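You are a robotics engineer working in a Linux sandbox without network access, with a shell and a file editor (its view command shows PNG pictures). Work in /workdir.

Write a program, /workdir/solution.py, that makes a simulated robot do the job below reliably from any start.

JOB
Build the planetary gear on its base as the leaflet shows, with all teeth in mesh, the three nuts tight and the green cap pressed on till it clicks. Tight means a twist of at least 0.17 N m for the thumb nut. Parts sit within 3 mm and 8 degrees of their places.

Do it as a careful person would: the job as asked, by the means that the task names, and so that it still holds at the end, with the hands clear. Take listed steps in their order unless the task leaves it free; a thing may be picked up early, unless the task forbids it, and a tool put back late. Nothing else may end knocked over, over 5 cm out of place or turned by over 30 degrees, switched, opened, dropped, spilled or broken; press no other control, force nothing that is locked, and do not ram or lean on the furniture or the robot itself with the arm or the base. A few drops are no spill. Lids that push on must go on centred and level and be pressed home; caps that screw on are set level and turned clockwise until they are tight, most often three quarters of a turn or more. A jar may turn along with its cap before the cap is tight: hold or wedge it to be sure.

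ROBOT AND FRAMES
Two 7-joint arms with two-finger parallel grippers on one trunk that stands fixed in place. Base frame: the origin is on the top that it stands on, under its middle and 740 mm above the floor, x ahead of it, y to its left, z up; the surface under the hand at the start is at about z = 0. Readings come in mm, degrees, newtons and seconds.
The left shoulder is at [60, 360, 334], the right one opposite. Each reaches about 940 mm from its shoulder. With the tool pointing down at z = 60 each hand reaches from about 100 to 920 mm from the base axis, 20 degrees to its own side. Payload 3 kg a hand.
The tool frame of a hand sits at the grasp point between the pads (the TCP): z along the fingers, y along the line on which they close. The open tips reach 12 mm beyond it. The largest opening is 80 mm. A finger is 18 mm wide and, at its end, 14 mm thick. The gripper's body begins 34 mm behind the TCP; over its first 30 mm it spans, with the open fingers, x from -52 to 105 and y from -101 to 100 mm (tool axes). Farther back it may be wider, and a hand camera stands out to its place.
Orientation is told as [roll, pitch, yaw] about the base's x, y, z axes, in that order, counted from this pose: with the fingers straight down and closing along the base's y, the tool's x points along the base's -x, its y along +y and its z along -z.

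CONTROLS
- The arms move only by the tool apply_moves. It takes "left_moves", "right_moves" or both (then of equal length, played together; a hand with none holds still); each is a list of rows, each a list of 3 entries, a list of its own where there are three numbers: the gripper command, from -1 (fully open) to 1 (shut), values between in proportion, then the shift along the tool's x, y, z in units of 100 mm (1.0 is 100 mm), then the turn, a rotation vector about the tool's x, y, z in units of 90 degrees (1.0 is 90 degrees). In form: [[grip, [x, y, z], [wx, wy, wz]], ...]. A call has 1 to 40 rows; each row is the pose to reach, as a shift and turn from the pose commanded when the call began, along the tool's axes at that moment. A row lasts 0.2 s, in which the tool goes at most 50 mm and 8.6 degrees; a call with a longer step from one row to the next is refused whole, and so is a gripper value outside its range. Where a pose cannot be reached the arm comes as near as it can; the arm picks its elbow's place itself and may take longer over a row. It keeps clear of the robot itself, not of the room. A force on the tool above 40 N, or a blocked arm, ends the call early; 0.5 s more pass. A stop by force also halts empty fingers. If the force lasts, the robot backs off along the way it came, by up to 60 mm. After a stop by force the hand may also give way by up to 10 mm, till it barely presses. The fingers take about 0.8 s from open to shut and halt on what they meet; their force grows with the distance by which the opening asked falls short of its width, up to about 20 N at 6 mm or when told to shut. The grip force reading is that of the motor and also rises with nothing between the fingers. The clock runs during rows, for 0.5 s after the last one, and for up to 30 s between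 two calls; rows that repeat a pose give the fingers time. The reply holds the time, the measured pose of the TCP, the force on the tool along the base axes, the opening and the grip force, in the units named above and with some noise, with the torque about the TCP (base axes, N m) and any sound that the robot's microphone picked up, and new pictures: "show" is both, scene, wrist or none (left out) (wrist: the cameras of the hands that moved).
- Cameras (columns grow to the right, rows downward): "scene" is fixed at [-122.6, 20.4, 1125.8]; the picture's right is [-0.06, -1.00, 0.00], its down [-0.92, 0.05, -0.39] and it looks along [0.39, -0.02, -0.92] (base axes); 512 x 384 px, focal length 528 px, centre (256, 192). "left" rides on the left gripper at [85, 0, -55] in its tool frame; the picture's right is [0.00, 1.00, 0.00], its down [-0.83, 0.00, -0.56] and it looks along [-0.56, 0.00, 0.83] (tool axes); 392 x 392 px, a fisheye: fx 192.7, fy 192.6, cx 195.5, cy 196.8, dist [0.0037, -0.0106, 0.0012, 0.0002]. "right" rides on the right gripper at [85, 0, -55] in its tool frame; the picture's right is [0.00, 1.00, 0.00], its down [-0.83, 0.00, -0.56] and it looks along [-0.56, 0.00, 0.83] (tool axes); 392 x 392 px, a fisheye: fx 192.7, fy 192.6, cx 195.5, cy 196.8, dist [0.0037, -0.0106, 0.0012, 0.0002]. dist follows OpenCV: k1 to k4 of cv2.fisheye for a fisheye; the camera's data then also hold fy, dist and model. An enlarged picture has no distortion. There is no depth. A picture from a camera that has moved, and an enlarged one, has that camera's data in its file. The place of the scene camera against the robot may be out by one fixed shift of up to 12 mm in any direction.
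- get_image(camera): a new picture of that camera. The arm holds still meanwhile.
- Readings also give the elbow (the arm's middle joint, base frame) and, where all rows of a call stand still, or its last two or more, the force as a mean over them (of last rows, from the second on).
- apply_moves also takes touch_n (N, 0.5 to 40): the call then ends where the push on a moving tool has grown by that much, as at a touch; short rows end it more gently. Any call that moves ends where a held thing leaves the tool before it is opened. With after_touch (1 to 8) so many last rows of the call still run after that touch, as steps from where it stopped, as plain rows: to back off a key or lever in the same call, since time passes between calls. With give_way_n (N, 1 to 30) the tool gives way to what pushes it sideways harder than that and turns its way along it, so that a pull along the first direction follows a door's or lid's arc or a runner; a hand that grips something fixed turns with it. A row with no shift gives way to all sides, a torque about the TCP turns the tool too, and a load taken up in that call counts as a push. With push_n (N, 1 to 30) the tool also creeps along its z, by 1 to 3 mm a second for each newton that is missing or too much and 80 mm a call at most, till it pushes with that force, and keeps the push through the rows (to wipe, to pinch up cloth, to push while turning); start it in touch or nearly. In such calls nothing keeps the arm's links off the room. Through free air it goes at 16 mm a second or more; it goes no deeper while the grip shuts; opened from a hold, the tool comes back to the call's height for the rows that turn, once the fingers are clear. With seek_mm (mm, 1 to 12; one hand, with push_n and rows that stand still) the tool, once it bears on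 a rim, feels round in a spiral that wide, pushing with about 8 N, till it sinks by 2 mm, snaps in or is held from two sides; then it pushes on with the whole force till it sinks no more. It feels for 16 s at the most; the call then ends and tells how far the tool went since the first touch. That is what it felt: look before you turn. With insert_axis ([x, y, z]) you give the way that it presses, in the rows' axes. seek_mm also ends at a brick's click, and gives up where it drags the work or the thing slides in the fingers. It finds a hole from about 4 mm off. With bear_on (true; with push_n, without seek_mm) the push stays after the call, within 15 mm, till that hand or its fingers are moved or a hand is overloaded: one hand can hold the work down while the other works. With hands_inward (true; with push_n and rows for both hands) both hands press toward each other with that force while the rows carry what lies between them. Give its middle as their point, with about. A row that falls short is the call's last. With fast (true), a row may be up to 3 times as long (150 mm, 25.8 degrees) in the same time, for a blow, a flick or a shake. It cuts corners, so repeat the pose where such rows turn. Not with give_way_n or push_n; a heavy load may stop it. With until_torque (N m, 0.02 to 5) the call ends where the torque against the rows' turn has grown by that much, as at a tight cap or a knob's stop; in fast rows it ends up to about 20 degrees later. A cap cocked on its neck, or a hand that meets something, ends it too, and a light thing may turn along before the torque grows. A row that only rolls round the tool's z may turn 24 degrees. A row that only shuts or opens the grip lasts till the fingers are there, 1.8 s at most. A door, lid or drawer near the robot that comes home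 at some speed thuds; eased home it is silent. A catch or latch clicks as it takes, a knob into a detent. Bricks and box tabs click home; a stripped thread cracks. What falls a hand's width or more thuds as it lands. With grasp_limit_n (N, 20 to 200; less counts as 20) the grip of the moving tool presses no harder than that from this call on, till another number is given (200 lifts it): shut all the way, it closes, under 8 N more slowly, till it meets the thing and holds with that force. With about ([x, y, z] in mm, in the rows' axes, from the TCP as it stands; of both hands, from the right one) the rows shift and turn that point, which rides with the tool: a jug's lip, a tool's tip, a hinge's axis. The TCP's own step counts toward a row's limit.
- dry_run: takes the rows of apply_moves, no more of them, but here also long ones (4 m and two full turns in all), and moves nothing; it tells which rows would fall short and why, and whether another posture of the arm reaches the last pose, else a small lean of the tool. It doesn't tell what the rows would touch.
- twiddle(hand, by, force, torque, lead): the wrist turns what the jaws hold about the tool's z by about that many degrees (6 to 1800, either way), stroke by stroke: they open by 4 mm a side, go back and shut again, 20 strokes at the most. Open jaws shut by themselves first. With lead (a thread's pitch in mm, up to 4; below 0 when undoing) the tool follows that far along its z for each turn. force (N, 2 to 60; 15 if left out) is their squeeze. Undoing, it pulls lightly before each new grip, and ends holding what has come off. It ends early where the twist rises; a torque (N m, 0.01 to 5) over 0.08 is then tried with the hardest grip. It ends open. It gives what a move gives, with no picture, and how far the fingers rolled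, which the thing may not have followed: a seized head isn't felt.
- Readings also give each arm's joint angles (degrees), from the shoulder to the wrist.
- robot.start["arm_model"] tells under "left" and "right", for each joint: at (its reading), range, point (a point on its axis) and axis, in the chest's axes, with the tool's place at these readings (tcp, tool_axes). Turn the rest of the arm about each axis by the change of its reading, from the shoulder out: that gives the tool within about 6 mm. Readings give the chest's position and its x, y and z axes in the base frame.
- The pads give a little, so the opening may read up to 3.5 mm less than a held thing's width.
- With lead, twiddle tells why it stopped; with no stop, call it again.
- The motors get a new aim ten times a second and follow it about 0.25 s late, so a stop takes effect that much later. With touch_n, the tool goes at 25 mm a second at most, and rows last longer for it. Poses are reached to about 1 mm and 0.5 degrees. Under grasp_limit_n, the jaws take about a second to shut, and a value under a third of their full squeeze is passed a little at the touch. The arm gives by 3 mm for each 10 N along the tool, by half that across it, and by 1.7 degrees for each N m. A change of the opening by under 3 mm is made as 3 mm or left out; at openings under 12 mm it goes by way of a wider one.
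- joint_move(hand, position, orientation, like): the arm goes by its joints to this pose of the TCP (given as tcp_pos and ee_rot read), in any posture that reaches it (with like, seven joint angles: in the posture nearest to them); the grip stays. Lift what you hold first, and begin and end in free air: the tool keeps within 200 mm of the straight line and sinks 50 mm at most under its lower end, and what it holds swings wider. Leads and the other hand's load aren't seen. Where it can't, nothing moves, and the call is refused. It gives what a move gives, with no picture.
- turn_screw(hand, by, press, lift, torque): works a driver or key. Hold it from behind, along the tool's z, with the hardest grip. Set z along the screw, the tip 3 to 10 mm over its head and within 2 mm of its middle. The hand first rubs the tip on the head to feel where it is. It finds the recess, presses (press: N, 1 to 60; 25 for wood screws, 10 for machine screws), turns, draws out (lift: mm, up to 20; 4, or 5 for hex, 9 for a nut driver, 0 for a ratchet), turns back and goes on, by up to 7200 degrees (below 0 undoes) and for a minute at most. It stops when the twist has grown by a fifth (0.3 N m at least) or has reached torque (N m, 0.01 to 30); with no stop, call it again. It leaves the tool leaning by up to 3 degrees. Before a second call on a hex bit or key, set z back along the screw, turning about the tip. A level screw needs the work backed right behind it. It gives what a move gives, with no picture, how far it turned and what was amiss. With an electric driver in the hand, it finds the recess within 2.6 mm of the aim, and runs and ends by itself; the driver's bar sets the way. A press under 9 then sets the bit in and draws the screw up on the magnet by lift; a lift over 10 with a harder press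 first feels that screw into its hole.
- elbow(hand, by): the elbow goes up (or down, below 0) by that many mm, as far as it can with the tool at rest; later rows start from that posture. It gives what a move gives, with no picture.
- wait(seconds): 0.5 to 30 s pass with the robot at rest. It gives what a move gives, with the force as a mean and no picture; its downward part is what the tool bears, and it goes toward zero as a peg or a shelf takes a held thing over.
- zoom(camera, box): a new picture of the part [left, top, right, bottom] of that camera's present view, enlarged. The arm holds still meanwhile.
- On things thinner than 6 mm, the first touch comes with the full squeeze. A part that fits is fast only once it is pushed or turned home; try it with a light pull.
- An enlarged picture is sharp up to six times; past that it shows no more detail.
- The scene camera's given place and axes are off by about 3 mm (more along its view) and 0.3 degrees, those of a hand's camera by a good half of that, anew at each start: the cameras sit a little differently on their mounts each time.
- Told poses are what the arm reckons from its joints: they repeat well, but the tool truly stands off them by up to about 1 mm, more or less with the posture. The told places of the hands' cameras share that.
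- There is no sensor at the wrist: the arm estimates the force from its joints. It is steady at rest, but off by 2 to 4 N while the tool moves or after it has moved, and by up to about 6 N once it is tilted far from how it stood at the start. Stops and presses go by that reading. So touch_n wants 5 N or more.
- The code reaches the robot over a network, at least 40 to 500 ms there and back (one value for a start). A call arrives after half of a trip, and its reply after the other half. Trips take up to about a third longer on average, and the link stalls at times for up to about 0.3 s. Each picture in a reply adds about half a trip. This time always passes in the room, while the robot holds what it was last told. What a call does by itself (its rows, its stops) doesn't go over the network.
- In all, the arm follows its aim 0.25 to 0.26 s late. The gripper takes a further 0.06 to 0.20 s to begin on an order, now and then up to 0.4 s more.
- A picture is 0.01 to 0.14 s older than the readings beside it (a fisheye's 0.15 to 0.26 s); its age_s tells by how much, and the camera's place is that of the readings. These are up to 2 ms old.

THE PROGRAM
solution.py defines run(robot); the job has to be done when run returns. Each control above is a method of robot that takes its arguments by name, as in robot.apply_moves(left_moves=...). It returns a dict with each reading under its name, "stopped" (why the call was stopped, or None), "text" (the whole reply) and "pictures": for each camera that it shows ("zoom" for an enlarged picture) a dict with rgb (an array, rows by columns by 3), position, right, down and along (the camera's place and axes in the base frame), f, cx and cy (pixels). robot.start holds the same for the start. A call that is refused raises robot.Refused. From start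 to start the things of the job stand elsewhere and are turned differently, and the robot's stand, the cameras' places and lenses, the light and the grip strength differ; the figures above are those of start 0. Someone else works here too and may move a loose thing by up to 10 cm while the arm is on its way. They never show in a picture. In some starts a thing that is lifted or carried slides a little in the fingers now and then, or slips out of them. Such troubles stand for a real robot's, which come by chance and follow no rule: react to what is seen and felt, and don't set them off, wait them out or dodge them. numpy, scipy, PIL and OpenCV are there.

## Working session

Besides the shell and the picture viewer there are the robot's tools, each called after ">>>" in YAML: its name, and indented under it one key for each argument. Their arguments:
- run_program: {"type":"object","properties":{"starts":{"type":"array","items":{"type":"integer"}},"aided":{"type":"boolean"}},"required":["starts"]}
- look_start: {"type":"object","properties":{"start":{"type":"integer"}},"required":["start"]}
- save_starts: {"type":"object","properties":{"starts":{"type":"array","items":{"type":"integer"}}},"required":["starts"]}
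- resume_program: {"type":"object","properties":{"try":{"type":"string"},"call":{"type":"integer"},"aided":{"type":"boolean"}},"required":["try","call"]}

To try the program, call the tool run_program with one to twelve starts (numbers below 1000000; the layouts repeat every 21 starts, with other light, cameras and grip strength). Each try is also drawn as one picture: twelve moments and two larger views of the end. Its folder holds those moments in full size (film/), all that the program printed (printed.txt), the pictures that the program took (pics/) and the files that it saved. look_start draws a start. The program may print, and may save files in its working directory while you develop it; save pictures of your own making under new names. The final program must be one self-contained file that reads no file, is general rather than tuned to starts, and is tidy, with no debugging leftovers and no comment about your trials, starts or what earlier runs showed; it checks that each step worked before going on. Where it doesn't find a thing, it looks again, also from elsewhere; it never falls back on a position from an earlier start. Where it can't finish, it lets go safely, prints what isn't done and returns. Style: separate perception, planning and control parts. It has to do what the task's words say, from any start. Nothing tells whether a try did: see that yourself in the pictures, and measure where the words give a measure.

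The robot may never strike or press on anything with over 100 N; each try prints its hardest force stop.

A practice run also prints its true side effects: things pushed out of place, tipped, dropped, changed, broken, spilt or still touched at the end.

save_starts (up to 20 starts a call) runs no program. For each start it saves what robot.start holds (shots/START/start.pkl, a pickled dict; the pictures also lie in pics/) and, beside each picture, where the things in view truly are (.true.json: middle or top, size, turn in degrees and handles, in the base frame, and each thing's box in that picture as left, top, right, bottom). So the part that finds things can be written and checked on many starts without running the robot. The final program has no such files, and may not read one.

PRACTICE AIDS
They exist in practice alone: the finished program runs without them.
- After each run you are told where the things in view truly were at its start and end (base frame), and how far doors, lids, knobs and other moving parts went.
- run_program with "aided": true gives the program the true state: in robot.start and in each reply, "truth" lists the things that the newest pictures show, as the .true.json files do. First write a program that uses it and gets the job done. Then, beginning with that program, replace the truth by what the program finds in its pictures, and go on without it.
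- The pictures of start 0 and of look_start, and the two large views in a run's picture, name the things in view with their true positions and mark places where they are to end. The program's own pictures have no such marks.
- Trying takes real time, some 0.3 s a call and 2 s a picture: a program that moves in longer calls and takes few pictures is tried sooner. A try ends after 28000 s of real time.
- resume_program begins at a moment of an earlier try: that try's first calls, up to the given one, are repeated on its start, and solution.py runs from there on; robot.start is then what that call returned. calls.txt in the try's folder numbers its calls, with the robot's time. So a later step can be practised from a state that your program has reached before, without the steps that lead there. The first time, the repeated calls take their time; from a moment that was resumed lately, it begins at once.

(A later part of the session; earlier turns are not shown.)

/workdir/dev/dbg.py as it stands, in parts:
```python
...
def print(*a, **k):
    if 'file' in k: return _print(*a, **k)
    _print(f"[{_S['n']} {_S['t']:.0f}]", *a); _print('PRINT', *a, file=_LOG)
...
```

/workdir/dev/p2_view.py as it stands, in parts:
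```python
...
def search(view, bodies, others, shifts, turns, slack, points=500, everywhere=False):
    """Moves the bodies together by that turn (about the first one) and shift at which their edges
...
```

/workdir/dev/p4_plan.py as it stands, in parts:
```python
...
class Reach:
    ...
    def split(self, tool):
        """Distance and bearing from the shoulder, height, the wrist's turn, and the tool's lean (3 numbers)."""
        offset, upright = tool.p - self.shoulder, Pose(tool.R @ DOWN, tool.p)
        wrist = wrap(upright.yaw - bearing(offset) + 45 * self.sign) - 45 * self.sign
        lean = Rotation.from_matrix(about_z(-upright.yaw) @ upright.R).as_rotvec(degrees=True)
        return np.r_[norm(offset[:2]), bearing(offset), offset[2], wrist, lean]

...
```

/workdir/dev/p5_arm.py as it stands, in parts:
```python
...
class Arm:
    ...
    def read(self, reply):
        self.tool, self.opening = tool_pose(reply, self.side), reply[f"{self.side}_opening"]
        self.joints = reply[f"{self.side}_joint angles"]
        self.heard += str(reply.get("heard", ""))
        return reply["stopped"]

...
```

View /workdir/pics/m1.png

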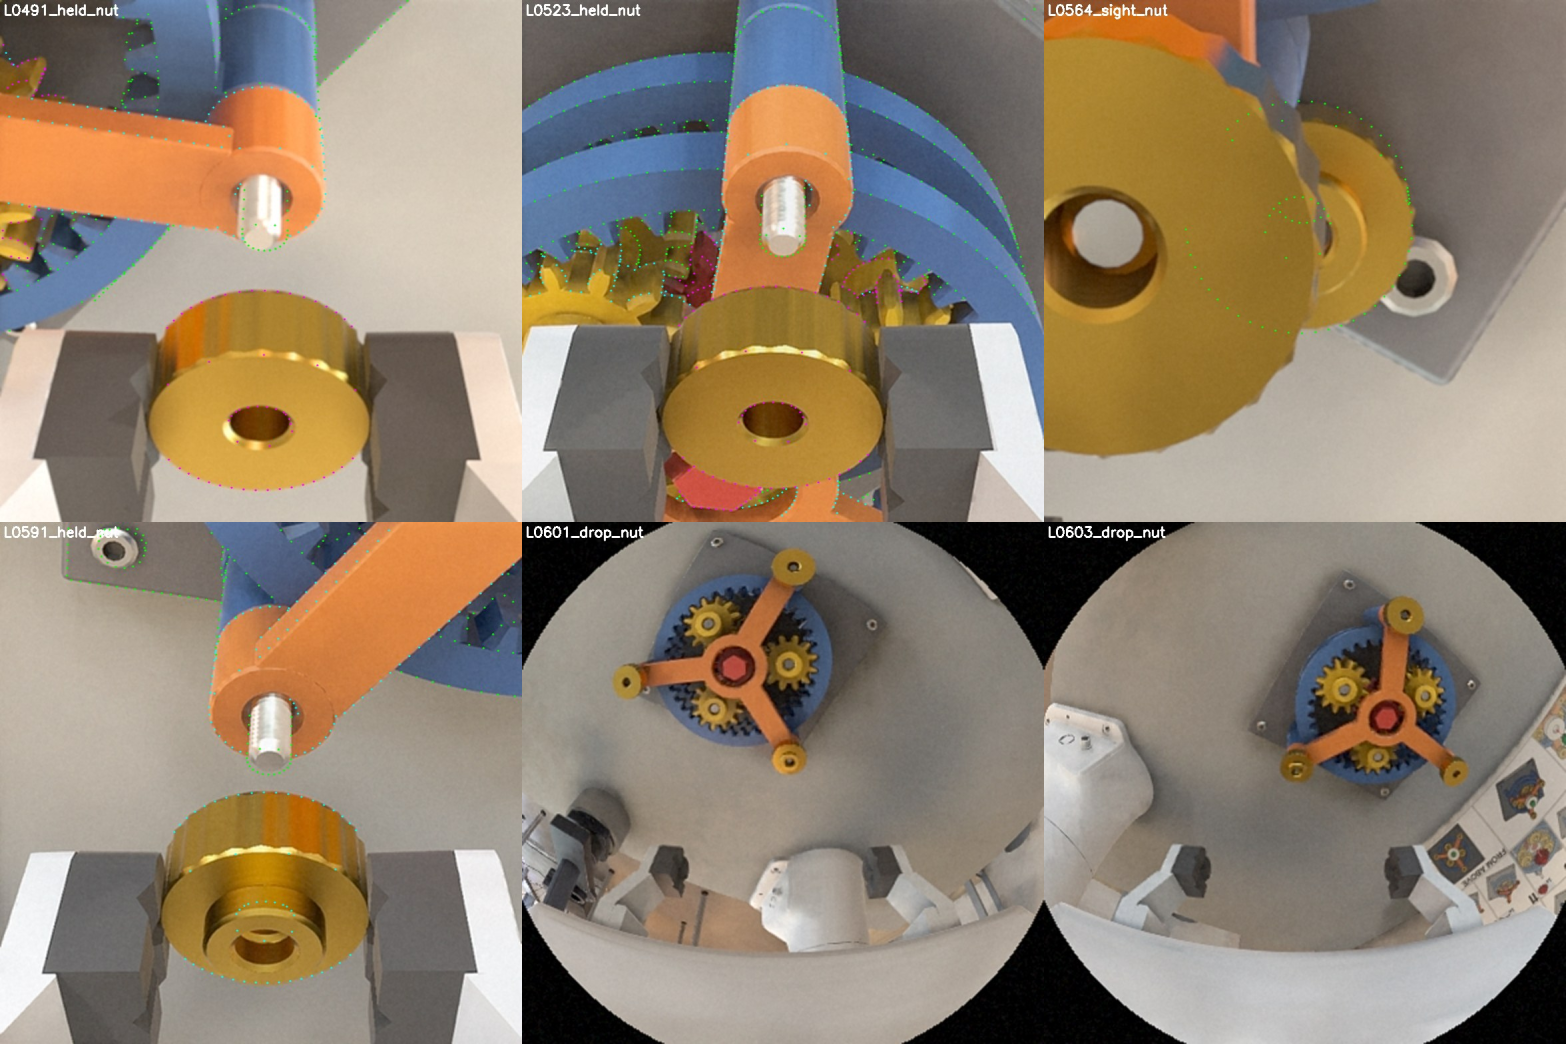

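```bash
cd /workdir; for d in runs/01[2-7]*; do echo "$d calls $(tail -1 $d/log.txt | cut -c1-12) fills $(grep -c '=== FILL' $d/log.txt)"; grep -hE "NATURAL|SLID|PRINT" $d/log.txt | cut -c1-170 | head -12; done
```

```text
runs/012_start0 calls [21 50]   ap fills 1
PRINT the left arm was stopped: stopped in row 17 (left hand): the held thing left the tool; the commanded pose is now the measured one
PRINT Stopped because the left arm was stopped: stopped in row 17 (left hand): the held thing left the tool; the commanded pose is now the measured one. Not done: bush, c
runs/012_start1 calls [128 208]    fills 6
PRINT no planet is within reach
PRINT Stopped because no planet is within reach. Not done: planet 1b, sun 1, carrier 2, ring 2, planet 2a, planet 2b, planet 2c, sun 2, bridge, nut a, nut b, nut c, wheel
runs/012_start9 calls [231 352]    fills 11
PRINT no ring is within reach
PRINT Stopped because no ring is within reach. Not done: ring 2, planet 2a, planet 2b, planet 2c, sun 2, bridge, nut a, nut b, nut c, wheel, cap.
runs/013_start9 calls  fills 6
PRINT the planet is not where it was
PRINT Traceback (most recent call last):
runs/014_start9 calls  fills 15
PRINT the planet is not where it was
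PRINT the right arm was stopped: fell short
[587 1694]    HELD cap 0.75 SLID shift [-4.5   0.26  2.32] turn [ -0.29 -20.98   0.02]
PRINT time: 1712.2
PRINT the left arm was stopped: fell short
PRINT no cap is within reach
PRINT no cap is within reach
PRINT no cap is within reach
PRINT Traceback (most recent call last):
runs/015_start9 calls [671 1150]   fills 6
PRINT the nut c looks out of place
[656 1120]    HELD cap 0.74 SLID shift [-4.76  0.23  1.86] turn [ -0.3  -20.92   0.04]
runs/016_start10 calls PRINT stoppe fills 0
PRINT stopped for practice
runs/016_start13 calls [669 1278] W fills 24
PRINT Trouble: the wheel does not go into its place.
PRINT The gear is built.
runs/016_start14 calls [355 725] SU fills 0
runs/016_start16 calls PRINT stoppe fills 0
PRINT stopped for practice
runs/016_start2 calls PRINT stoppe fills 0
PRINT stopped for practice
runs/016_start3 calls PRINT stoppe fills 0
PRINT stopped for practice
runs/016_start4 calls PRINT stoppe fills 0
PRINT stopped for practice
runs/016_start6 calls PRINT stoppe fills 0
PRINT stopped for practice
runs/016_start7 calls PRINT stoppe fills 0
PRINT stopped for practice
runs/017_start25 calls PRINT Not do fills 6
PRINT Trouble: the left arm was stopped: stopped in row 9 (left hand): the held thing left the tool; the commanded pose is now the measured one.
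[47 76] NATURAL DROP carrier tool [307.3 -64.4 129.3] picked at [370.98  34.42   0.14]
PRINT Trouble: the carrier is not where it was.
PRINT Trouble: the carrier is not where it was.
PRINT Trouble: the carrier is not where it was.
PRINT Trouble: the carrier is not where it was.
PRINT Not done: stopped because the carrier is not where it was; not built in: carrier 1, ring 1, planet 1a, planet 1b, planet 1c, sun 1, carrier 2, ring 2, planet 2a, pl
runs/017_start29 calls PRINT Not do fills 27
PRINT Trouble: the fingers missed the planet.
PRINT Trouble: the nut slipped out of the fingers.
[497 768] NATURAL DROP nut tool [254.7 -47.4 105.7] picked at [256.45 -46.31 106.01]
PRINT Trouble: no nut is within reach.
PRINT Trouble: no nut is within reach.
[591 998]    HELD nut 0.80 SLID shift [ 0.32 -0.11  3.32] turn [0.42 0.66 0.02]
PRINT Trouble: the nut slipped out of the fingers.
[598 1015] NATURAL DROP nut tool [ 257.3 -173.6  101.6] picked at [ 257.82 -173.51  102.98]
PRINT Trouble: no nut is within reach.
PRINT Not done: stopped because no nut is within reach; not built in: nut c, wheel, cap.
runs/017_start31 calls PRINT Not do fills 25
PRINT Trouble: no nut is within reach.
PRINT Trouble: no nut is within reach.
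PRINT Trouble: no nut is within reach.
PRINT Trouble: no nut is within reach.
PRINT Trouble: no nut is within reach.
PRINT Not done: stopped because no nut is within reach; not built in: nut b, wheel, cap.
runs/017_start39 calls PRINT The ge fills 28
PRINT Trouble: the left arm was stopped: fell short.
PRINT Trouble: the fingers missed the sun.
PRINT The gear is built.
```

```bash
cd /workdir; python3 - <<'E'
import re,glob
import numpy as np
for d in sorted(glob.glob('runs/01[67]*')):
    L=open(d+'/log.txt').read().split('\n')
    held=None;out=[]
    for i,l in enumerate(L):
        m=re.search(r'HELD (\w+) ([\d.]+) (SLID)? ?shift \[(.*?)\]',l)
        if m: held=(m.group(1),np.array(m.group(4).split(),float)); continue
        m=re.search(r'GEAR cpu \S+ base (\S+) \[(.*?)\] yaw (\S+) tilt (\S+) moved \[(.*?)\]',l)
        if m and held: g=(np.array(m.group(5).split(),float),m.group(1)); continue
        m=re.search(r'LOWER short (\S+) off \[(.*?)\]',l)
        if m and held:
            side=re.search(r'apply (\w)',L[i-1]).group(1)
            out.append(f"{held[0][:4]:4} {side} sup {g[1]} mv {g[0][0]:5.1f} {g[0][1]:5.1f} {g[0][2]:5.1f} h {held[1][0]:4.1f} {held[1][2]:4.1f} short {float(m.group(1)):5.1f}"); held=None
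    if len(out)>8:
        print(d)
        for a,b in zip(out[::2],out[1::2]+['']): print('  ',a,'|',b)
E
```

```text
runs/016_start13
   bush l sup 0.81 mv  -0.1  -0.5  -0.1 h  0.5 -0.5 short   0.9 | carr r sup 0.88 mv   0.5  -0.0  -0.2 h  0.2 -0.9 short   1.4
   ring l sup 0.70 mv  -0.1   0.1   0.2 h  0.2  0.3 short   0.7 | plan r sup 0.85 mv  -0.7  -0.0   0.8 h  0.5 -0.0 short   0.3
   plan r sup 0.83 mv  -0.1  -1.1   0.4 h  0.3 -0.3 short   0.8 | plan l sup 0.85 mv   0.6   0.4   0.9 h  0.2 -0.2 short   0.5
   sun  l sup 0.78 mv   0.9   0.5   0.5 h -0.4  0.1 short   0.5 | carr l sup 0.77 mv  -1.2  -0.0   0.5 h  0.2 -1.1 short   0.6
   ring r sup 0.81 mv   0.6  -0.7   0.7 h -0.2 -0.3 short   0.4 | plan r sup 0.00 mv  -0.4  -0.8   1.3 h  0.7 -0.4 short   0.3
   plan r sup 0.00 mv   0.6   0.1   0.3 h  0.4 -0.3 short   0.5 | plan l sup 0.00 mv  -0.3   0.2   0.5 h  0.2 -0.2 short   0.8
   sun  r sup 0.00 mv  -0.3  -0.1   0.6 h  0.3 -0.3 short   1.0 | brid r sup 0.85 mv  -0.5   0.2   0.2 h  0.4 -0.8 short  10.9
   brid r sup 0.83 mv  -0.7   0.1   0.2 h  0.4 -0.9 short   0.5 | nut  r sup 0.87 mv  -0.4  -0.3  -0.1 h  0.8 -0.3 short   7.5
   nut  l sup 0.64 mv  -0.6  -0.1   0.6 h  0.6 -0.5 short   7.1 | nut  l sup 0.71 mv  -0.1   0.4   0.9 h  0.4 -0.3 short   6.8
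   whee l sup 0.00 mv   0.0   0.5   0.6 h -0.7  0.0 short   5.6 | whee l sup 0.00 mv   0.0   0.5   0.5 h -0.7  0.0 short   6.5
   whee l sup 0.00 mv  -0.2   0.4   0.5 h -0.8  0.1 short   6.2 | whee l sup 0.75 mv   0.2   0.5   0.3 h -0.7  0.1 short   6.7
   whee l sup 0.00 mv  -0.6   0.1   0.3 h -0.4  0.0 short   6.1 | cap  l sup 0.00 mv  -0.3  -0.0  -0.2 h -0.4 -0.0 short   0.4
runs/017_start29
   bush l sup 0.89 mv   1.1   0.4   0.1 h -0.2 -0.2 short   0.7 | carr l sup 0.78 mv  -1.1  -1.0  -0.4 h -0.6 -0.9 short   1.2
   ring l sup 0.64 mv  -0.1  -0.2  -0.0 h  0.1  0.1 short   0.7 | plan r sup 0.91 mv   0.4   0.6   0.2 h  0.3 -0.3 short   1.1
   plan r sup 0.77 mv  -0.2  -1.1   0.4 h  0.3 -0.2 short   0.5 | plan l sup 0.82 mv   0.7  -0.1   0.1 h  0.1  0.1 short   0.4
   sun  r sup 0.80 mv   0.3  -0.3   0.1 h -0.1  0.0 short   0.9 | carr r sup 0.74 mv  -0.3   0.2   0.5 h  0.3 -1.4 short   0.6
   ring r sup 0.70 mv   0.0  -0.3  -0.3 h  0.3  0.4 short   0.5 | plan l sup 0.00 mv   0.0   0.5   0.1 h -0.1 -0.1 short   0.1
   plan l sup 0.00 mv   0.2  -0.2  -0.0 h  0.1  0.1 short   0.4 | plan r sup 0.96 mv  -0.6   0.4   0.6 h -0.0 -0.4 short   0.4
   sun  r sup 0.00 mv   0.5  -0.9   0.7 h -0.2 -0.1 short   0.8 | brid r sup 0.65 mv  -0.3   0.6  -0.1 h -0.3 -0.8 short   0.7
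   nut  r sup 0.92 mv  -0.6  -0.3  -0.2 h  0.2 -0.1 short   7.6 | nut  r sup 0.73 mv  -2.1  -1.1   1.0 h  0.3 -0.2 short   9.0
   nut  l sup 0.77 mv  -1.4   0.2   0.1 h  0.3 -0.2 short   7.1 | nut  l sup 0.72 mv  -0.0   0.8   0.5 h  0.3  3.3 short   0.5
runs/017_start31
   bush l sup 0.89 mv   0.2  -0.6  -0.5 h -0.3  0.3 short   0.9 | carr l sup 0.86 mv  -0.6  -1.6  -0.7 h  0.6 -1.3 short   2.1
   ring r sup 0.75 mv  -0.4   1.7  -0.3 h  0.6  0.0 short   0.5 | plan r sup 0.00 mv  -0.5  -1.2  -0.1 h  0.7 -0.1 short   0.7
   plan l sup 0.87 mv  -0.7  -1.1   0.8 h  0.0 -0.1 short   0.2 | plan r sup 0.81 mv   0.0   0.6   0.8 h  0.4 -0.4 short   8.4
   plan r sup 0.86 mv  -0.2   0.3   0.6 h  0.6 -0.7 short   1.1 | sun  r sup 0.78 mv  -0.5  -0.8   0.6 h -0.1 -0.2 short   0.5
   carr r sup 0.75 mv  -0.1   0.8   0.9 h  0.5 -1.1 short  -0.2 | ring r sup 0.71 mv   0.2  -1.0   0.6 h -1.0 -0.1 short   0.2
   plan r sup 0.91 mv  -0.3  -0.4   1.1 h  0.6 -0.2 short   0.5 | plan l sup 0.12 mv  -0.4   0.2   1.0 h  0.7  0.2 short   0.1
   plan l sup 0.00 mv  -0.5  -0.2   1.1 h  0.7  0.1 short   0.3 | sun  l sup 0.00 mv   0.7  -0.5   0.4 h  0.1  0.5 short   1.1
   brid r sup 0.67 mv  -0.4   0.8   0.6 h  0.4 -0.9 short   0.4 | nut  l sup 0.79 mv  -0.6  -0.2   0.2 h  0.6  0.5 short   6.5
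   nut  r sup 0.82 mv  -0.6  -1.2   0.4 h  0.8 -0.7 short   7.3 | 
runs/017_start39
   bush l sup 0.89 mv   0.4   0.2  -0.3 h -0.1  0.1 short   0.5 | carr l sup 0.79 mv  -0.0  -0.2  -0.9 h -0.4 -0.6 short   1.6
   ring l sup 0.65 mv   0.9  -0.0  -0.9 h  0.7  0.7 short   0.7 | plan l sup 0.86 mv  -0.2   0.1   0.7 h -0.0 -0.1 short   0.5
   plan r sup 0.00 mv  -0.8  -0.8   0.5 h  0.5 -0.2 short   0.5 | plan l sup 0.72 mv   0.9   0.3   0.6 h  0.4 -0.0 short   0.1
   sun  r sup 0.80 mv  -1.0  -0.2  -0.1 h  0.2  0.2 short   0.7 | carr r sup 0.74 mv  -0.6   0.7   0.1 h  0.8 -0.8 short   0.8
   ring r sup 0.70 mv  -0.2  -1.2   0.4 h -0.6  0.0 short   0.5 | plan r sup 0.81 mv  -1.1   0.4   0.5 h  0.3 -0.1 short   0.2
   plan r sup 0.00 mv   0.6  -0.4  -0.0 h  0.1 -0.2 short   0.9 | plan l sup 0.50 mv   0.2   0.5   0.6 h  0.7 -0.3 short   0.9
   sun  l sup 0.00 mv   0.7   0.5   0.7 h -0.2  0.2 short   0.6 | brid r sup 0.83 mv  -1.0   0.2  -0.2 h -0.1 -0.7 short   0.9
   nut  l sup 0.83 mv   0.2   0.1   0.1 h -0.0 -0.4 short   6.0 | nut  r sup 0.77 mv  -1.3  -0.3   0.8 h  0.6 -0.7 short   7.1
   nut  l sup 0.84 mv   1.1   0.2   0.6 h  0.8 -0.3 short   7.0 | whee l sup 0.00 mv   0.3  -0.4   0.5 h  0.2 -0.0 short   1.0
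   cap  l sup 0.00 mv  -0.1  -0.0   0.1 h -0.2  0.7 short   0.4 | 
```

```bash
cd /workdir; grep -E "^\[[0-9]+ [0-9]+\]   apply|FILL|dry|PRINT" runs/017_start31/log.txt | awk '{print}' | sed -E 's/F \[.*\] o / o /' | awk 'NR>0' | python3 -c "
import sys,re
last={}
for l in sys.stdin:
    m=re.search(r'apply (\w) (\d+).*? q \[(.*?)\]',l)
    if m:
        q=list(map(int,m.group(3).split(','))); s=m.group(1)
        if s not in last or abs(q[2]-last[s][2])>14: print(l[:190].rstrip()); last[s]=q
    elif 'FILL' not in l: print(l[:330].rstrip())
" | head -90
```

```text
[1 1]   apply r 1  [603.7, -167.3, 349.7] [0.0, -0.1, 0.0]  o 79.9 q [15, 4, 5, 111, 0, 65, 20]
[3 5]   apply l 1  [587.3, 282.1, 341.3] [0.1, 0.0, 0.1]  o 79.9 q [6, -3, 3, 120, 0, 62, 8]
[7 25]   apply r 15  [342.5, -642.7, 299.7] [0.1, 0.3, -45.1]  o 79.9 q [-20, -26, -24, 148, -12, 57, 10]
[9 29]   apply l 16  [325.4, -43.5, 152.0] [0.0, -0.2, -50.2]  o 79.9 q [30, 8, 26, 141, -6, 32, 11]
[13 33]   apply l 13  [436.2, 198.5, 64.0] [0.0, -0.1, -50.2]  o 42.8 q [10, 13, 11, 153, -10, 14, -20]
[21 43]   apply l 18  [296.2, -9.7, 62.6] [0.0, -0.2, -119.6]  o 26.6 q [24, 18, 28, 147, -28, 18, -42]
[31 54]   apply l 9  [272.8, -49.0, 151.2] [0.0, -0.2, -120.1]  o 35.6 q [18, 5, 43, 145, -6, 31, -53]
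[36 58]   apply l 12  [285.8, 197.2, 87.7] [-0.1, 0.0, -152.1]  o 79.9 q [-21, -14, 73, 173, 52, 18, -151]
[40 61]   apply l 8  [343.4, 223.7, 62.8] [-0.1, 0.1, -152.5]  o 79.9 q [-97, -8, 134, 168, 39, 9, -154]
[44 70]   apply l 22  [286.6, 5.6, 72.2] [-0.1, -0.3, -60.3]  o 69.1 q [-48, -35, 116, 146, 65, 35, -48]
[55 84]   apply l 7  [317.6, -49.8, 200.4] [-0.1, -0.2, -59.9]  o 77.0 q [-34, -33, 92, 137, 44, 52, -33]
[56 89]   apply l 25  [341.9, 644.3, 298.0] [-0.3, 0.2, 45.0]  o 77.0 q [-95, -34, 47, 147, 28, 61, -23]
[60 95]   apply r 22  [293.6, -97.6, 142.4] [0.2, -0.3, 112.6]  o 28.1 q [46, -11, 3, 165, 2, 26, -66]
[84 127]   apply r 19  [439.2, -407.1, 89.5] [0.2, 0.2, 24.7]  o 33.1 q [26, 6, -31, 159, 10, 17, -39]
[90 133]   apply r 6 {'touch_n': 8.0} [362.0, -441.5, 24.3] [0.1, 0.0, 23.6]  o 33.1 q [-4, 16, 1, 164, 47, 0, -74]
[92 138]   apply r 18  [258.8, -9.9, 90.1] [0.1, 0.3, 34.8]  o 16.9 q [79, 7, -17, 155, 8, 18, 20]
[105 157]   apply r 24  [340.4, -643.6, 299.3] [0.2, -0.3, -45.2]  o 24.8 q [11, -40, -53, 147, -34, 64, 27]
[109 161]   apply l 16  [426.7, 326.4, 89.0] [-0.2, 0.0, -24.9]  o 32.8 q [-98, -12, 112, 160, 37, 20, -46]
[113 164]   apply l 8  [350.3, 359.5, 59.3] [-0.2, -0.1, -29.3]  o 32.8 q [-116, -8, 131, 170, 51, 8, -65]
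[127 183]   apply l 9  [317.3, -50.6, 152.4] [0.2, 0.2, -60.1]  o 24.8 q [-56, -17, 116, 139, 26, 36, -20]
[129 186]   apply l 7  [317.0, -50.8, 199.6] [0.2, 0.2, -60.1]  o 24.8 q [-41, -6, 99, 139, 9, 40, -8]
[130 192]   apply l 25  [341.7, 642.3, 301.5] [0.0, -0.4, 45.0]  o 24.8 q [-69, -26, 23, 148, 12, 56, -10]
[152 216]   apply r 9  [379.8, -271.2, 60.1] [-0.1, 0.0, 49.3]  o 32.8 q [56, 9, -32, 165, 31, 8, -56]
[154 219]   apply r 6 {'touch_n': 8.0} [379.4, -270.8, 24.2] [-0.1, 0.0, 48.9]  o 32.8 q [42, 18, -13, 160, 56, 4, -75]
[156 223]   apply r 13  [314.8, -42.0, 89.7] [0.0, 0.2, 64.2]  o 16.9 q [88, 9, -33, 154, 15, 19, -24]
[182 250]   apply r 10  [500.9, -464.4, 76.7] [-0.1, -0.2, 3.0]  o 29.9 q [41, 24, -48, 143, 42, 26, -46]
[218 295]   apply r 8  [340.2, -9.3, 152.3] [0.0, -0.1, 0.2]  o 77.0 q [126, 7, -72, 147, 13, 31, 42]
[223 300]   apply r 15  [241.6, 207.5, 126.6] [-0.1, 0.0, 65.0]  o 29.2 q [106, 30, -35, 116, 26, 41, -10]
[231 310]   apply r 13  [348.3, -35.3, 133.5] [-0.3, 0.2, 64.4]  o 13.3 q [102, 5, -53, 150, 8, 28, -22]
[237 319]   apply r 12 {'touch_n': 8.0} [348.6, -35.4, 66.4] [-0.3, 0.3, 66.3]  o 13.3 q [91, 20, -37, 147, 34, 20, -42]
[245 330]   apply r 15  [274.3, -291.6, 67.8] [0.0, 36.0, 20.0]  o 33.1 q [87, 12, -64, 162, 14, 50, -12]
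[251 336]   apply r 6 {'touch_n': 8.0} [247.3, -302.6, 27.4] [0.0, 36.1, 20.5]  o 33.1 q [78, 21, -49, 164, 28, 43, -22]
[265 352]   apply r 2  [358.9, -229.5, 50.6] [0.0, 0.0, 46.6]  o 32.8 q [66, 12, -30, 164, 46, 8, -56]
[268 359]   apply r 12  [313.8, -41.1, 116.0] [0.1, -0.1, 54.8]  o 16.6 q [103, 4, -50, 155, 8, 23, -9]
[284 382]   apply l 15  [286.9, 354.1, 63.3] [0.1, 43.8, 0.2]  o 32.8 q [-48, 16, 45, 156, -13, 58, 12]
[305 408]   apply l 6 {'touch_n': 8.0} [380.3, 350.8, 24.3] [0.4, 0.0, -38.4]  o 33.1 q [-36, 19, 21, 160, -70, 7, 16]
[307 413]   apply l 15  [313.2, 21.0, 114.7] [0.4, 0.0, -55.2]  o 16.6 q [-18, 14, 66, 151, -30, 27, 20]
[313 420]   apply l 3 {'touch_n': 8.0} [312.4, 21.5, 79.1] [0.2, -0.3, -55.8]  o 16.6 q [-6, 20, 51, 149, -43, 24, 28]
[317 425]   apply l 8  [317.6, -48.5, 152.9] [-0.1, 0.0, -59.9]  o 24.5 q [-12, 18, 67, 139, -29, 37, 18]
[321 431]   apply l 21  [207.6, 450.7, 57.5] [-0.5, 51.0, 29.6]  o 32.4 q [-71, 15, 36, 160, -12, 60, 9]
[342 456]   apply l 6 {'touch_n': 8.0} [360.6, 510.4, 24.2] [0.1, 0.2, -21.1]  o 33.1 q [-60, 19, 20, 158, -61, 7, -2]
[344 462]   apply l 20  [259.9, -11.2, 115.7] [-0.1, 0.2, -36.6]  o 15.8 q [-12, 14, 68, 151, -29, 27, 46]
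[350 469]   apply l 3 {'touch_n': 8.0} [259.5, -11.6, 79.0] [0.0, 0.2, -37.1]  o 15.8 q [2, 20, 52, 149, -42, 24, 55]
[378 506]   apply l 7  [295.7, -55.9, 200.0] [0.0, 0.2, -90.0]  o 22.0 q [-30, 8, 90, 140, -12, 41, -21]
[379 511]   apply l 25  [342.1, 642.5, 302.2] [0.1, 0.0, 45.1]  o 22.0 q [-154, 56, 118, 144, -49, 77, 39]
[383 516]   apply r 19  [520.5, -286.6, 120.4] [-0.1, 0.2, 50.0]  o 30.6 q [113, -33, -109, 140, -52, 41, -5]
[388 520]   apply r 2  [465.9, -352.2, 43.8] [-0.2, 0.2, 51.4]  o 30.6 q [112, -35, -124, 147, -70, 31, -2]
[391 527]   apply r 16  [277.4, -40.6, 127.7] [-0.4, 0.4, 60.6]  o 15.1 q [138, -26, -90, 155, -49, 36, 30]
[397 534]   apply r 6 {'touch_n': 8.0} [278.2, -40.0, 85.7] [0.0, 0.6, 60.6]  o 15.1 q [155, -26, -110, 153, -56, 30, 34]
[403 542]   apply r 7  [317.1, 29.0, 199.9] [0.2, -0.1, 60.1]  o 23.0 q [143, -28, -87, 140, -39, 48, 24]
[404 547]   apply r 24  [341.8, -643.5, 298.8] [0.2, -0.1, -44.9]  o 23.0 q [26, -56, -63, 144, -49, 77, 39]
[408 551]   apply l 16  [451.5, 376.3, 83.4] [0.1, 0.1, -29.9]  o 40.0 q [-92, 49, 77, 150, -76, 49, 18]
[445 657]   apply l 8  [369.7, -9.9, 200.2] [0.0, 0.0, -132.4]  o 31.7 q [-36, 65, 94, 134, -69, 76, -37]
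[446 662]   apply l 24  [402.1, 581.7, 290.1] [-0.1, 0.1, 22.5]  o 31.7 q [-134, 66, 113, 142, -57, 84, 34]
[451 668]   apply r 17  [443.2, -288.0, 81.8] [0.1, -0.1, 40.2]  o 39.2 q [101, -47, -104, 151, -76, 47, 21]
[459 678]   apply r 14  [256.7, -74.8, 126.7] [-0.2, -0.1, 40.5]  o 23.8 q [129, -49, -88, 160, -71, 53, 63]
PRINT Trouble: no nut is within reach.
[489 776]   apply r 8  [257.8, -74.4, 199.7] [-0.2, 0.1, 155.7]  o 38.5 q [123, -62, -73, 158, -64, 70, -55]
PRINT Trouble: no nut is within reach.
PRINT Trouble: no nut is within reach.
PRINT Trouble: no nut is within reach.
PRINT Trouble: no nut is within reach.
PRINT Not done: stopped because no nut is within reach; not built in: nut b, wheel, cap.
```

```bash
cd /workdir; n=$(grep -n "fell short" runs/017_start39/log.txt | head -1 | cut -d: -f1); sed -n "$((n-22)),$((n+45))p" runs/017_start39/log.txt | sed -E 's/T \[[^]]*\] //' | cut -c1-330; python3 -c "
import pickle,numpy as np
d=pickle.load(open('shots/9/start.pkl','rb')); print(d['arm_model']['left']); print(d['text'])"
```

```text
[353 556]   apply l 2  [259.8, -9.6, 100.9] [0.3, -0.2, -44.8] F [1.2, 1.3, -0.8] o 17.1 q [67, 7, -5, 153, 1, 21, 17]  
[354 558]   apply l 3  [259.6, -9.6, 97.0] [0.3, -0.2, -44.8] F [1.3, 0.3, -1.4] o 17.1 q [66, 8, -5, 152, 1, 20, 16]  
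[355 560]   apply l 6 {'touch_n': 5.0} [260.5, -9.9, 89.6] [-0.1, 0.0, -44.9] F [1.1, -0.4, -1.6] o 17.1 q [66, 9, -4, 152, 2, 19, 15]  
[356 561]   apply l 3 {'touch_n': 8.0} [260.2, -10.3, 79.3] [-0.1, -0.1, -44.9] F [1.0, 0.2, -1.4] o 17.1 q [66, 11, -4, 152, 3, 17, 15]  
[356 561] LOWER short 0.92 off [ 0.25 -0.41  0.92]
[357 563]   apply l 1  [260.1, -10.2, 78.9] [-0.1, -0.1, -44.9] F [1.1, 0.2, -1.3] o 24.9 q [66, 11, -4, 152, 3, 17, 15]  
[358 564]   apply l 4  [259.7, -9.7, 106.8] [-0.1, -0.1, -44.9] F [1.4, 0.6, -1.5] o 24.9 q [66, 6, -4, 153, 1, 22, 16]  
[360 567]   apply l 8  [329.2, -38.2, 152.6] [-0.2, 0.2, -40.1] F [0.7, 1.2, -1.8] o 24.9 q [62, 6, -6, 141, 2, 33, 14]  
[361 567]   zoom {'camera': 'left', 'box': [111, 40, 274, 204]}
[361 567] GEAR cpu 0.4 base 0.53 [293.88  -9.71   2.36] yaw -0.08 tilt 0.27 moved [-0.34  0.01  0.36]
[361 567]        carrier 1 0.58 (-1.0,-0.8) -2.0 | ring 1 0.57 (0.7,-0.0) -0.1 | p1a 0.65 (0.7,-0.6) -1.3 | p1c 0.66 (0.5,-0.1) -0.8 | p1b 0.61 (0.8,-0.2) -0.5 | sun 1 0.70 (1.1,0.3) -0.1 | carrier 2 0.75 (1.1,0.6) -0.1 | ring 2 0.64 (0.6,0.6) 0.3 | p2c 0.76 (0.8,1.1) -0.2 | p2a 0.76 (0.5,0.8) 1.0 | p2b 0.82 (0.9,0.0) 0.4
[361 567] WALL 29.6 cpu 44
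[361 567] === FILL ['sun 2']
[363 567] PLAN sun 2 left cost 7.2 lean 0.0 [311.39 229.77  32.8 ] [283. -27.  33. -48.] -> [295.18  -9.08  86.16] [438. -57.  86. -33.]
[365 572]   apply l 11  [333.7, 147.2, 97.1] [-0.4, -0.1, -75.4] F [0.8, 0.0, -1.3] o 30.0 q [50, -1, -13, 166, 0, 16, -38]  
[366 572]   zoom {'camera': 'left', 'box': [143, 41, 244, 128]}
[366 572] SIGHT sun support 0.87 [311.97 229.35   0.  ] yaw 42.5 tilt 0.0 moved [ 0.58 -0.42  0.  ]
[367 572]   dry left left hand would fall short: row 2 (row 2: the arm would meet the robot's body; short by 42.0 mm and 0.0 degrees; another posture of the arm reaches the last pose)
[368 572]   dry left left hand would fall short: row 3 (row 3: the arm would meet the robot's body; short by 42.0 mm and 0.0 degrees; another posture of the arm reaches the last pose)
[370 572] PLAN sun 2 left cost 7.6 lean 0.0 [311.97 229.35  32.8 ] [284. -27.  33.  40.] -> [295.18  -9.08  86.16] [438. -57.  86.  27.]
[371 578]   apply l 18  [313.0, 229.0, 75.4] [0.1, 0.1, 12.2] F [-0.5, 0.1, -0.5] o 30.0 q [91, -5, -74, 174, -34, 9, 63]  
[372 579]   apply l 2  [313.1, 229.0, 74.4] [0.1, 0.1, 12.2] F [-0.2, 0.6, -0.1] o 30.0 q [95, -5, -79, 174, -36, 9, 64]  left hand out of reach, approached as far as the arm can: row 1 (row 1: the arm would meet the robot's body; short by 4.0 mm and 0.0 degrees)
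PRINT Trouble: the left arm was stopped: fell short.
[373 580]   apply l 1  [313.1, 229.1, 74.3] [0.1, 0.1, 12.2] F [-0.2, 0.6, -0.2] o 36.9 q [95, -5, -79, 174, -36, 9, 64]  
[374 583]   apply l 9  [313.1, 229.5, 199.5] [-0.3, 0.4, 12.2] F [-0.2, 1.9, -2.3] o 36.9 q [66, -48, -49, 172, -44, 54, 70]  
[375 586]   apply l 11  [430.1, 301.2, 329.0] [-0.3, 20.2, 0.0] F [-0.4, 1.3, -2.5] o 79.8 q [80, -43, -62, 134, -26, 90, 37]  
[376 590]   apply r 15  [431.4, -299.9, 330.6] [0.1, 19.9, 0.1] F [-1.9, -2.3, -0.5] o 80.1 q [40, -20, -30, 135, -5, 82, 15]  
[377 590]   get_image {'camera': 'left'}
[378 590]   get_image {'camera': 'right'}
[378 590] SURVEY base [294.05  -9.64   2.36] yaw -0.1 tilt 0.0 leaflet [504. -10.   4.] [('bridge', [419.0, -328.0], 5), ('wheel', [540.0, 254.0], 0), ('sun', [311.0, 229.0], -15), ('cap', [355.0, 400.0], 0), ('nut', [468.0, -432.0], 0), ('nut', [312.0, 106.0], 0), ('nut', [466.0, 341.0], 0)]
[378 590] WALL 31.7 cpu 49
[378 590] === FILL ['sun 2']
[379 600]   apply r 15  [343.7, -643.1, 300.0] [0.0, 0.2, -44.9] F [1.1, 1.0, 1.8] o 80.1 q [6, -35, -48, 146, -29, 62, 23]  
[380 600]   dry left left hand would fall short: row 4 (row 4: joint 4 at its end (1 is at the shoulder); short by 36.0 mm and 0.0 degrees; another posture of the arm reaches the last pose)
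[381 600]   dry left left hand would fall short: row 4 (row 4: joint 4 at its end (1 is at the shoulder); short by 36.0 mm and 0.0 degrees; another posture of the arm reaches the last pose)
[382 600]   dry left left hand would fall short: row 4 (row 4: joint 4 at its end (1 is at the shoulder); short by 36.0 mm and 0.0 degrees; another posture of the arm reaches the last pose)
[383 600]   dry left left hand would fall short: row 6 (row 6: joint 4 at its end (1 is at the shoulder); short by 36.0 mm and 0.0 degrees; another posture of the arm reaches the last pose)
[384 605]   apply l 15  [341.8, 643.0, 298.0] [0.0, 0.2, 45.1] F [1.8, -1.0, -0.8] o 79.8 q [30, -61, -64, 144, -53, 81, 42]  
[386 605] PLAN sun 2 right cost 8.8 lean 0.0 [311.5 229.1  32.8] [641.  67.  33.   8.] -> [295.18  -9.08  86.16] [422.  56.  86.  34.]
[388 613]   apply r 34  [335.8, 311.8, 98.9] [-0.1, -0.3, 74.9] F [0.4, -0.2, 1.4] o 30.0 q [76, 48, -10, 82, 10, 50, -12]  
[389 613]   zoom {'camera': 'right', 'box': [148, 41, 248, 127]}
[389 613] SIGHT sun support 0.99 [311.7  229.16   0.  ] yaw -17.5 tilt 0.0 moved [0.2  0.06 0.  ]
[391 613] PLAN sun 2 right cost 8.8 lean 0.0 [311.7  229.16  32.8 ] [641.  67.  33.   6.] -> [295.18  -9.08  86.16] [422.  56.  86.  34.]
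[392 617]   apply r 8  [314.0, 229.3, 77.4] [-0.1, 0.0, 72.7] F [0.4, 0.6, 2.5] o 30.0 q [78, 37, -12, 106, 12, 38, -13]  
[393 618]   apply r 2  [313.6, 229.6, 67.1] [-0.1, 0.0, 72.7] F [0.0, -0.6, 2.2] o 30.0 q [78, 38, -11, 106, 12, 37, -13]  
[394 620]   apply r 7 {'touch_n': 8.0} [313.2, 229.3, 33.5] [-0.1, -0.1, 72.7] F [0.8, -0.3, 2.1] o 30.0 q [77, 42, -10, 104, 12, 34, -14]  
[395 622]   apply r 2  [313.0, 229.4, 33.4] [-0.1, -0.1, 72.4] F [-0.1, 0.1, 2.0] o 0.0 q [77, 42, -10, 104, 12, 34, -13]  
PRINT Trouble: the fingers missed the sun.
[396 624]   apply r 1  [313.0, 229.4, 33.4] [-0.1, -0.1, 72.4] F [-0.1, 0.0, 1.9] o 8.1 q [77, 42, -10, 104, 12, 34, -13]  
[397 626]   apply r 10  [312.7, 229.1, 200.6] [-0.1, -0.1, 72.4] F [-0.7, -0.7, -0.6] o 8.1 q [79, 25, -14, 105, 7, 51, -10]  
[398 631]   apply r 20  [430.1, -300.8, 330.1] [0.0, 19.9, -0.2] F [-1.8, -0.3, -0.5] o 80.1 q [51, -23, -39, 135, -9, 83, 19]  
[399 635]   apply l 15  [430.1, 300.4, 329.2] [0.0, 20.1, 0.3] F [-0.5, 1.1, -2.8] o 79.8 q [80, -43, -62, 134, -26, 90, 37]  
[400 635]   get_image {'camera': 'left'}
[401 635]   get_image {'camera': 'right'}
[401 635] SURVEY base [294.05  -9.64   2.36] yaw -0.1 tilt 0.0 leaflet [504. -10.   4.] [('bridge', [418.0, -329.0], 5), ('wheel', [540.0, 255.0], 0), ('sun', [384.0, 287.0], -15), ('cap', [355.0, 401.0], 0), ('nut', [468.0, -433.0], 0), ('nut', [466.0, 341.0], 0), ('nut', [313.0, 108.0], 0)]
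[401 635] WALL 33.3 cpu 55
[401 635] === FILL ['sun 2']
[402 644]   apply r 15  [342.0, -643.2, 299.4] [0.1, 0.2, -44.8] F [0.7, 0.8, 1.4] o 80.1 q [13, -41, -54, 146, -36, 66, 28]  
[404 644] PLAN sun 2 left cost 4.2 lean 0.0 [384.27 287.02  32.8 ] [332. -13.  33. -32.] -> [295.18  -9.08  86.16] [438. -57.  86.  27.]
[406 648]   apply l 13  [443.8, 227.3, 97.7] [-0.2, -0.1, -45.0] F [0.0, 0.5, -0.7] o 30.0 q [112, -40, -103, 149, -67, 43, 19]  
[407 648]   zoom {'camera': 'left', 'box': [144, 42, 245, 130]}
[407 648] SIGHT sun support 0.98 [385.56 285.64   0.  ] yaw -21.9 tilt 0.0 moved [ 1.28 -1.38  0.  ]
[409 648] PLAN sun 2 left cost 4.2 lean 0.0 [385.56 285.64  32.8 ] [334. -13.  33. -39.] -> [295.18  -9.08  86.16] [438. -57.  86. -33.]
[410 652]   apply l 8  [385.2, 285.6, 75.1] [-0.1, -0.2, -51.8] F [0.0, 0.6, -1.5] o 30.0 q [97, -37, -103, 160, -76, 37, 12]  
[411 653]   apply l 2  [385.5, 285.5, 64.9] [-0.1, -0.2, -51.8] F [0.0, -0.1, -2.6] o 30.0 q [100, -37, -107, 159, -78, 36, 14]  
[412 655]   apply l 7 {'touch_n': 8.0} [385.1, 285.7, 31.9] [-0.1, -0.2, -51.8] F [0.5, 0.4, -1.0] o 30.0 q [109, -41, -117, 156, -87, 36, 20]  
[413 657]   apply l 2  [385.1, 285.7, 31.9] [0.0, -0.2, -51.8] F [0.5, 0.5, -0.6] o 14.1 q [109, -41, -117, 156, -87, 36, 20]  
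[414 661]   apply l 14  [294.8, -9.0, 115.6] [-0.1, -0.4, -90.0] F [1.3, 0.1, -2.2] o 14.1 q [151, -46, -100, 144, -67, 50, 12]  
{'at': [-27.42, -26.3, 0.58, 142.18, 0.3, 64.07, -26.92], 'range': [[-164.0, 164.0], [-99.0, 99.0], [-164.0, 164.0], [6.0, 174.0], [-164.0, 164.0], [-33.0, 179.0], [-209.0, 119.0]], 'point': [[60.0, 360.0, 0.0], [60.0, 360.0, 0.0], [-64.3, 295.5, 283.3], [1.8, 328.9, 319.9], [341.8, 501.9, 226.5], [341.8, 501.9, 226.5], [420.3, 541.9, 119.5]], 'axis': [[0.0, 0.0, -1.0], [-0.4605, 0.8877, 0.0], [0.3932, 0.204, -0.8965], [-0.4525, 0.8918, 0.0044], [-0.8014, -0.4088, 0.4365], [-0.4545, 0.8907, -0.0003], [-0.0008, -0.0001, 1.0]], 'slides': [False, False, False, False, False, False, False], 'tcp': [420.3, 541.9, 19.5], 'tool_axes': [[-1.0, -0.002, -0.0008], [-0.002, 1.0, 0.0001], [0.0008, 0.0001, -1.0]]}
time: 0.0
left_tcp_pos: [420.2, 541.9, 353.3]
left_ee_rot: [0.0, 0.0, 0.1]
left_ft_force: [0.0, 0.0, 0.0]
left_torque: [0.0, 0.0, 0.0]
left_opening: 80.1
left_grip_force: 0.2
left_joint angles: [-27.4, -26.3, 0.6, 142.2, 0.3, 64.1, -26.9]
left_elbow: [2.0, 329.1, 654.1]
right_tcp_pos: [550.1, 46.4, 293.7]
right_ee_rot: [0.0, -0.1, -0.1]
right_ft_force: [0.0, 0.0, 0.0]
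right_torque: [0.0, 0.0, 0.0]
right_opening: 80.1
right_grip_force: 0.0
right_joint angles: [35.9, 17.1, 4.2, 101.5, -1.5, 61.4, 40.7]
right_elbow: [195.9, -254.0, 611.9]
chest position: [0.1, -0.1, 334.0]
chest axes: [[1.0, 0.0004, 0.0], [-0.0004, 1.0, 0.0], [0.0, 0.0, 1.0]]
```

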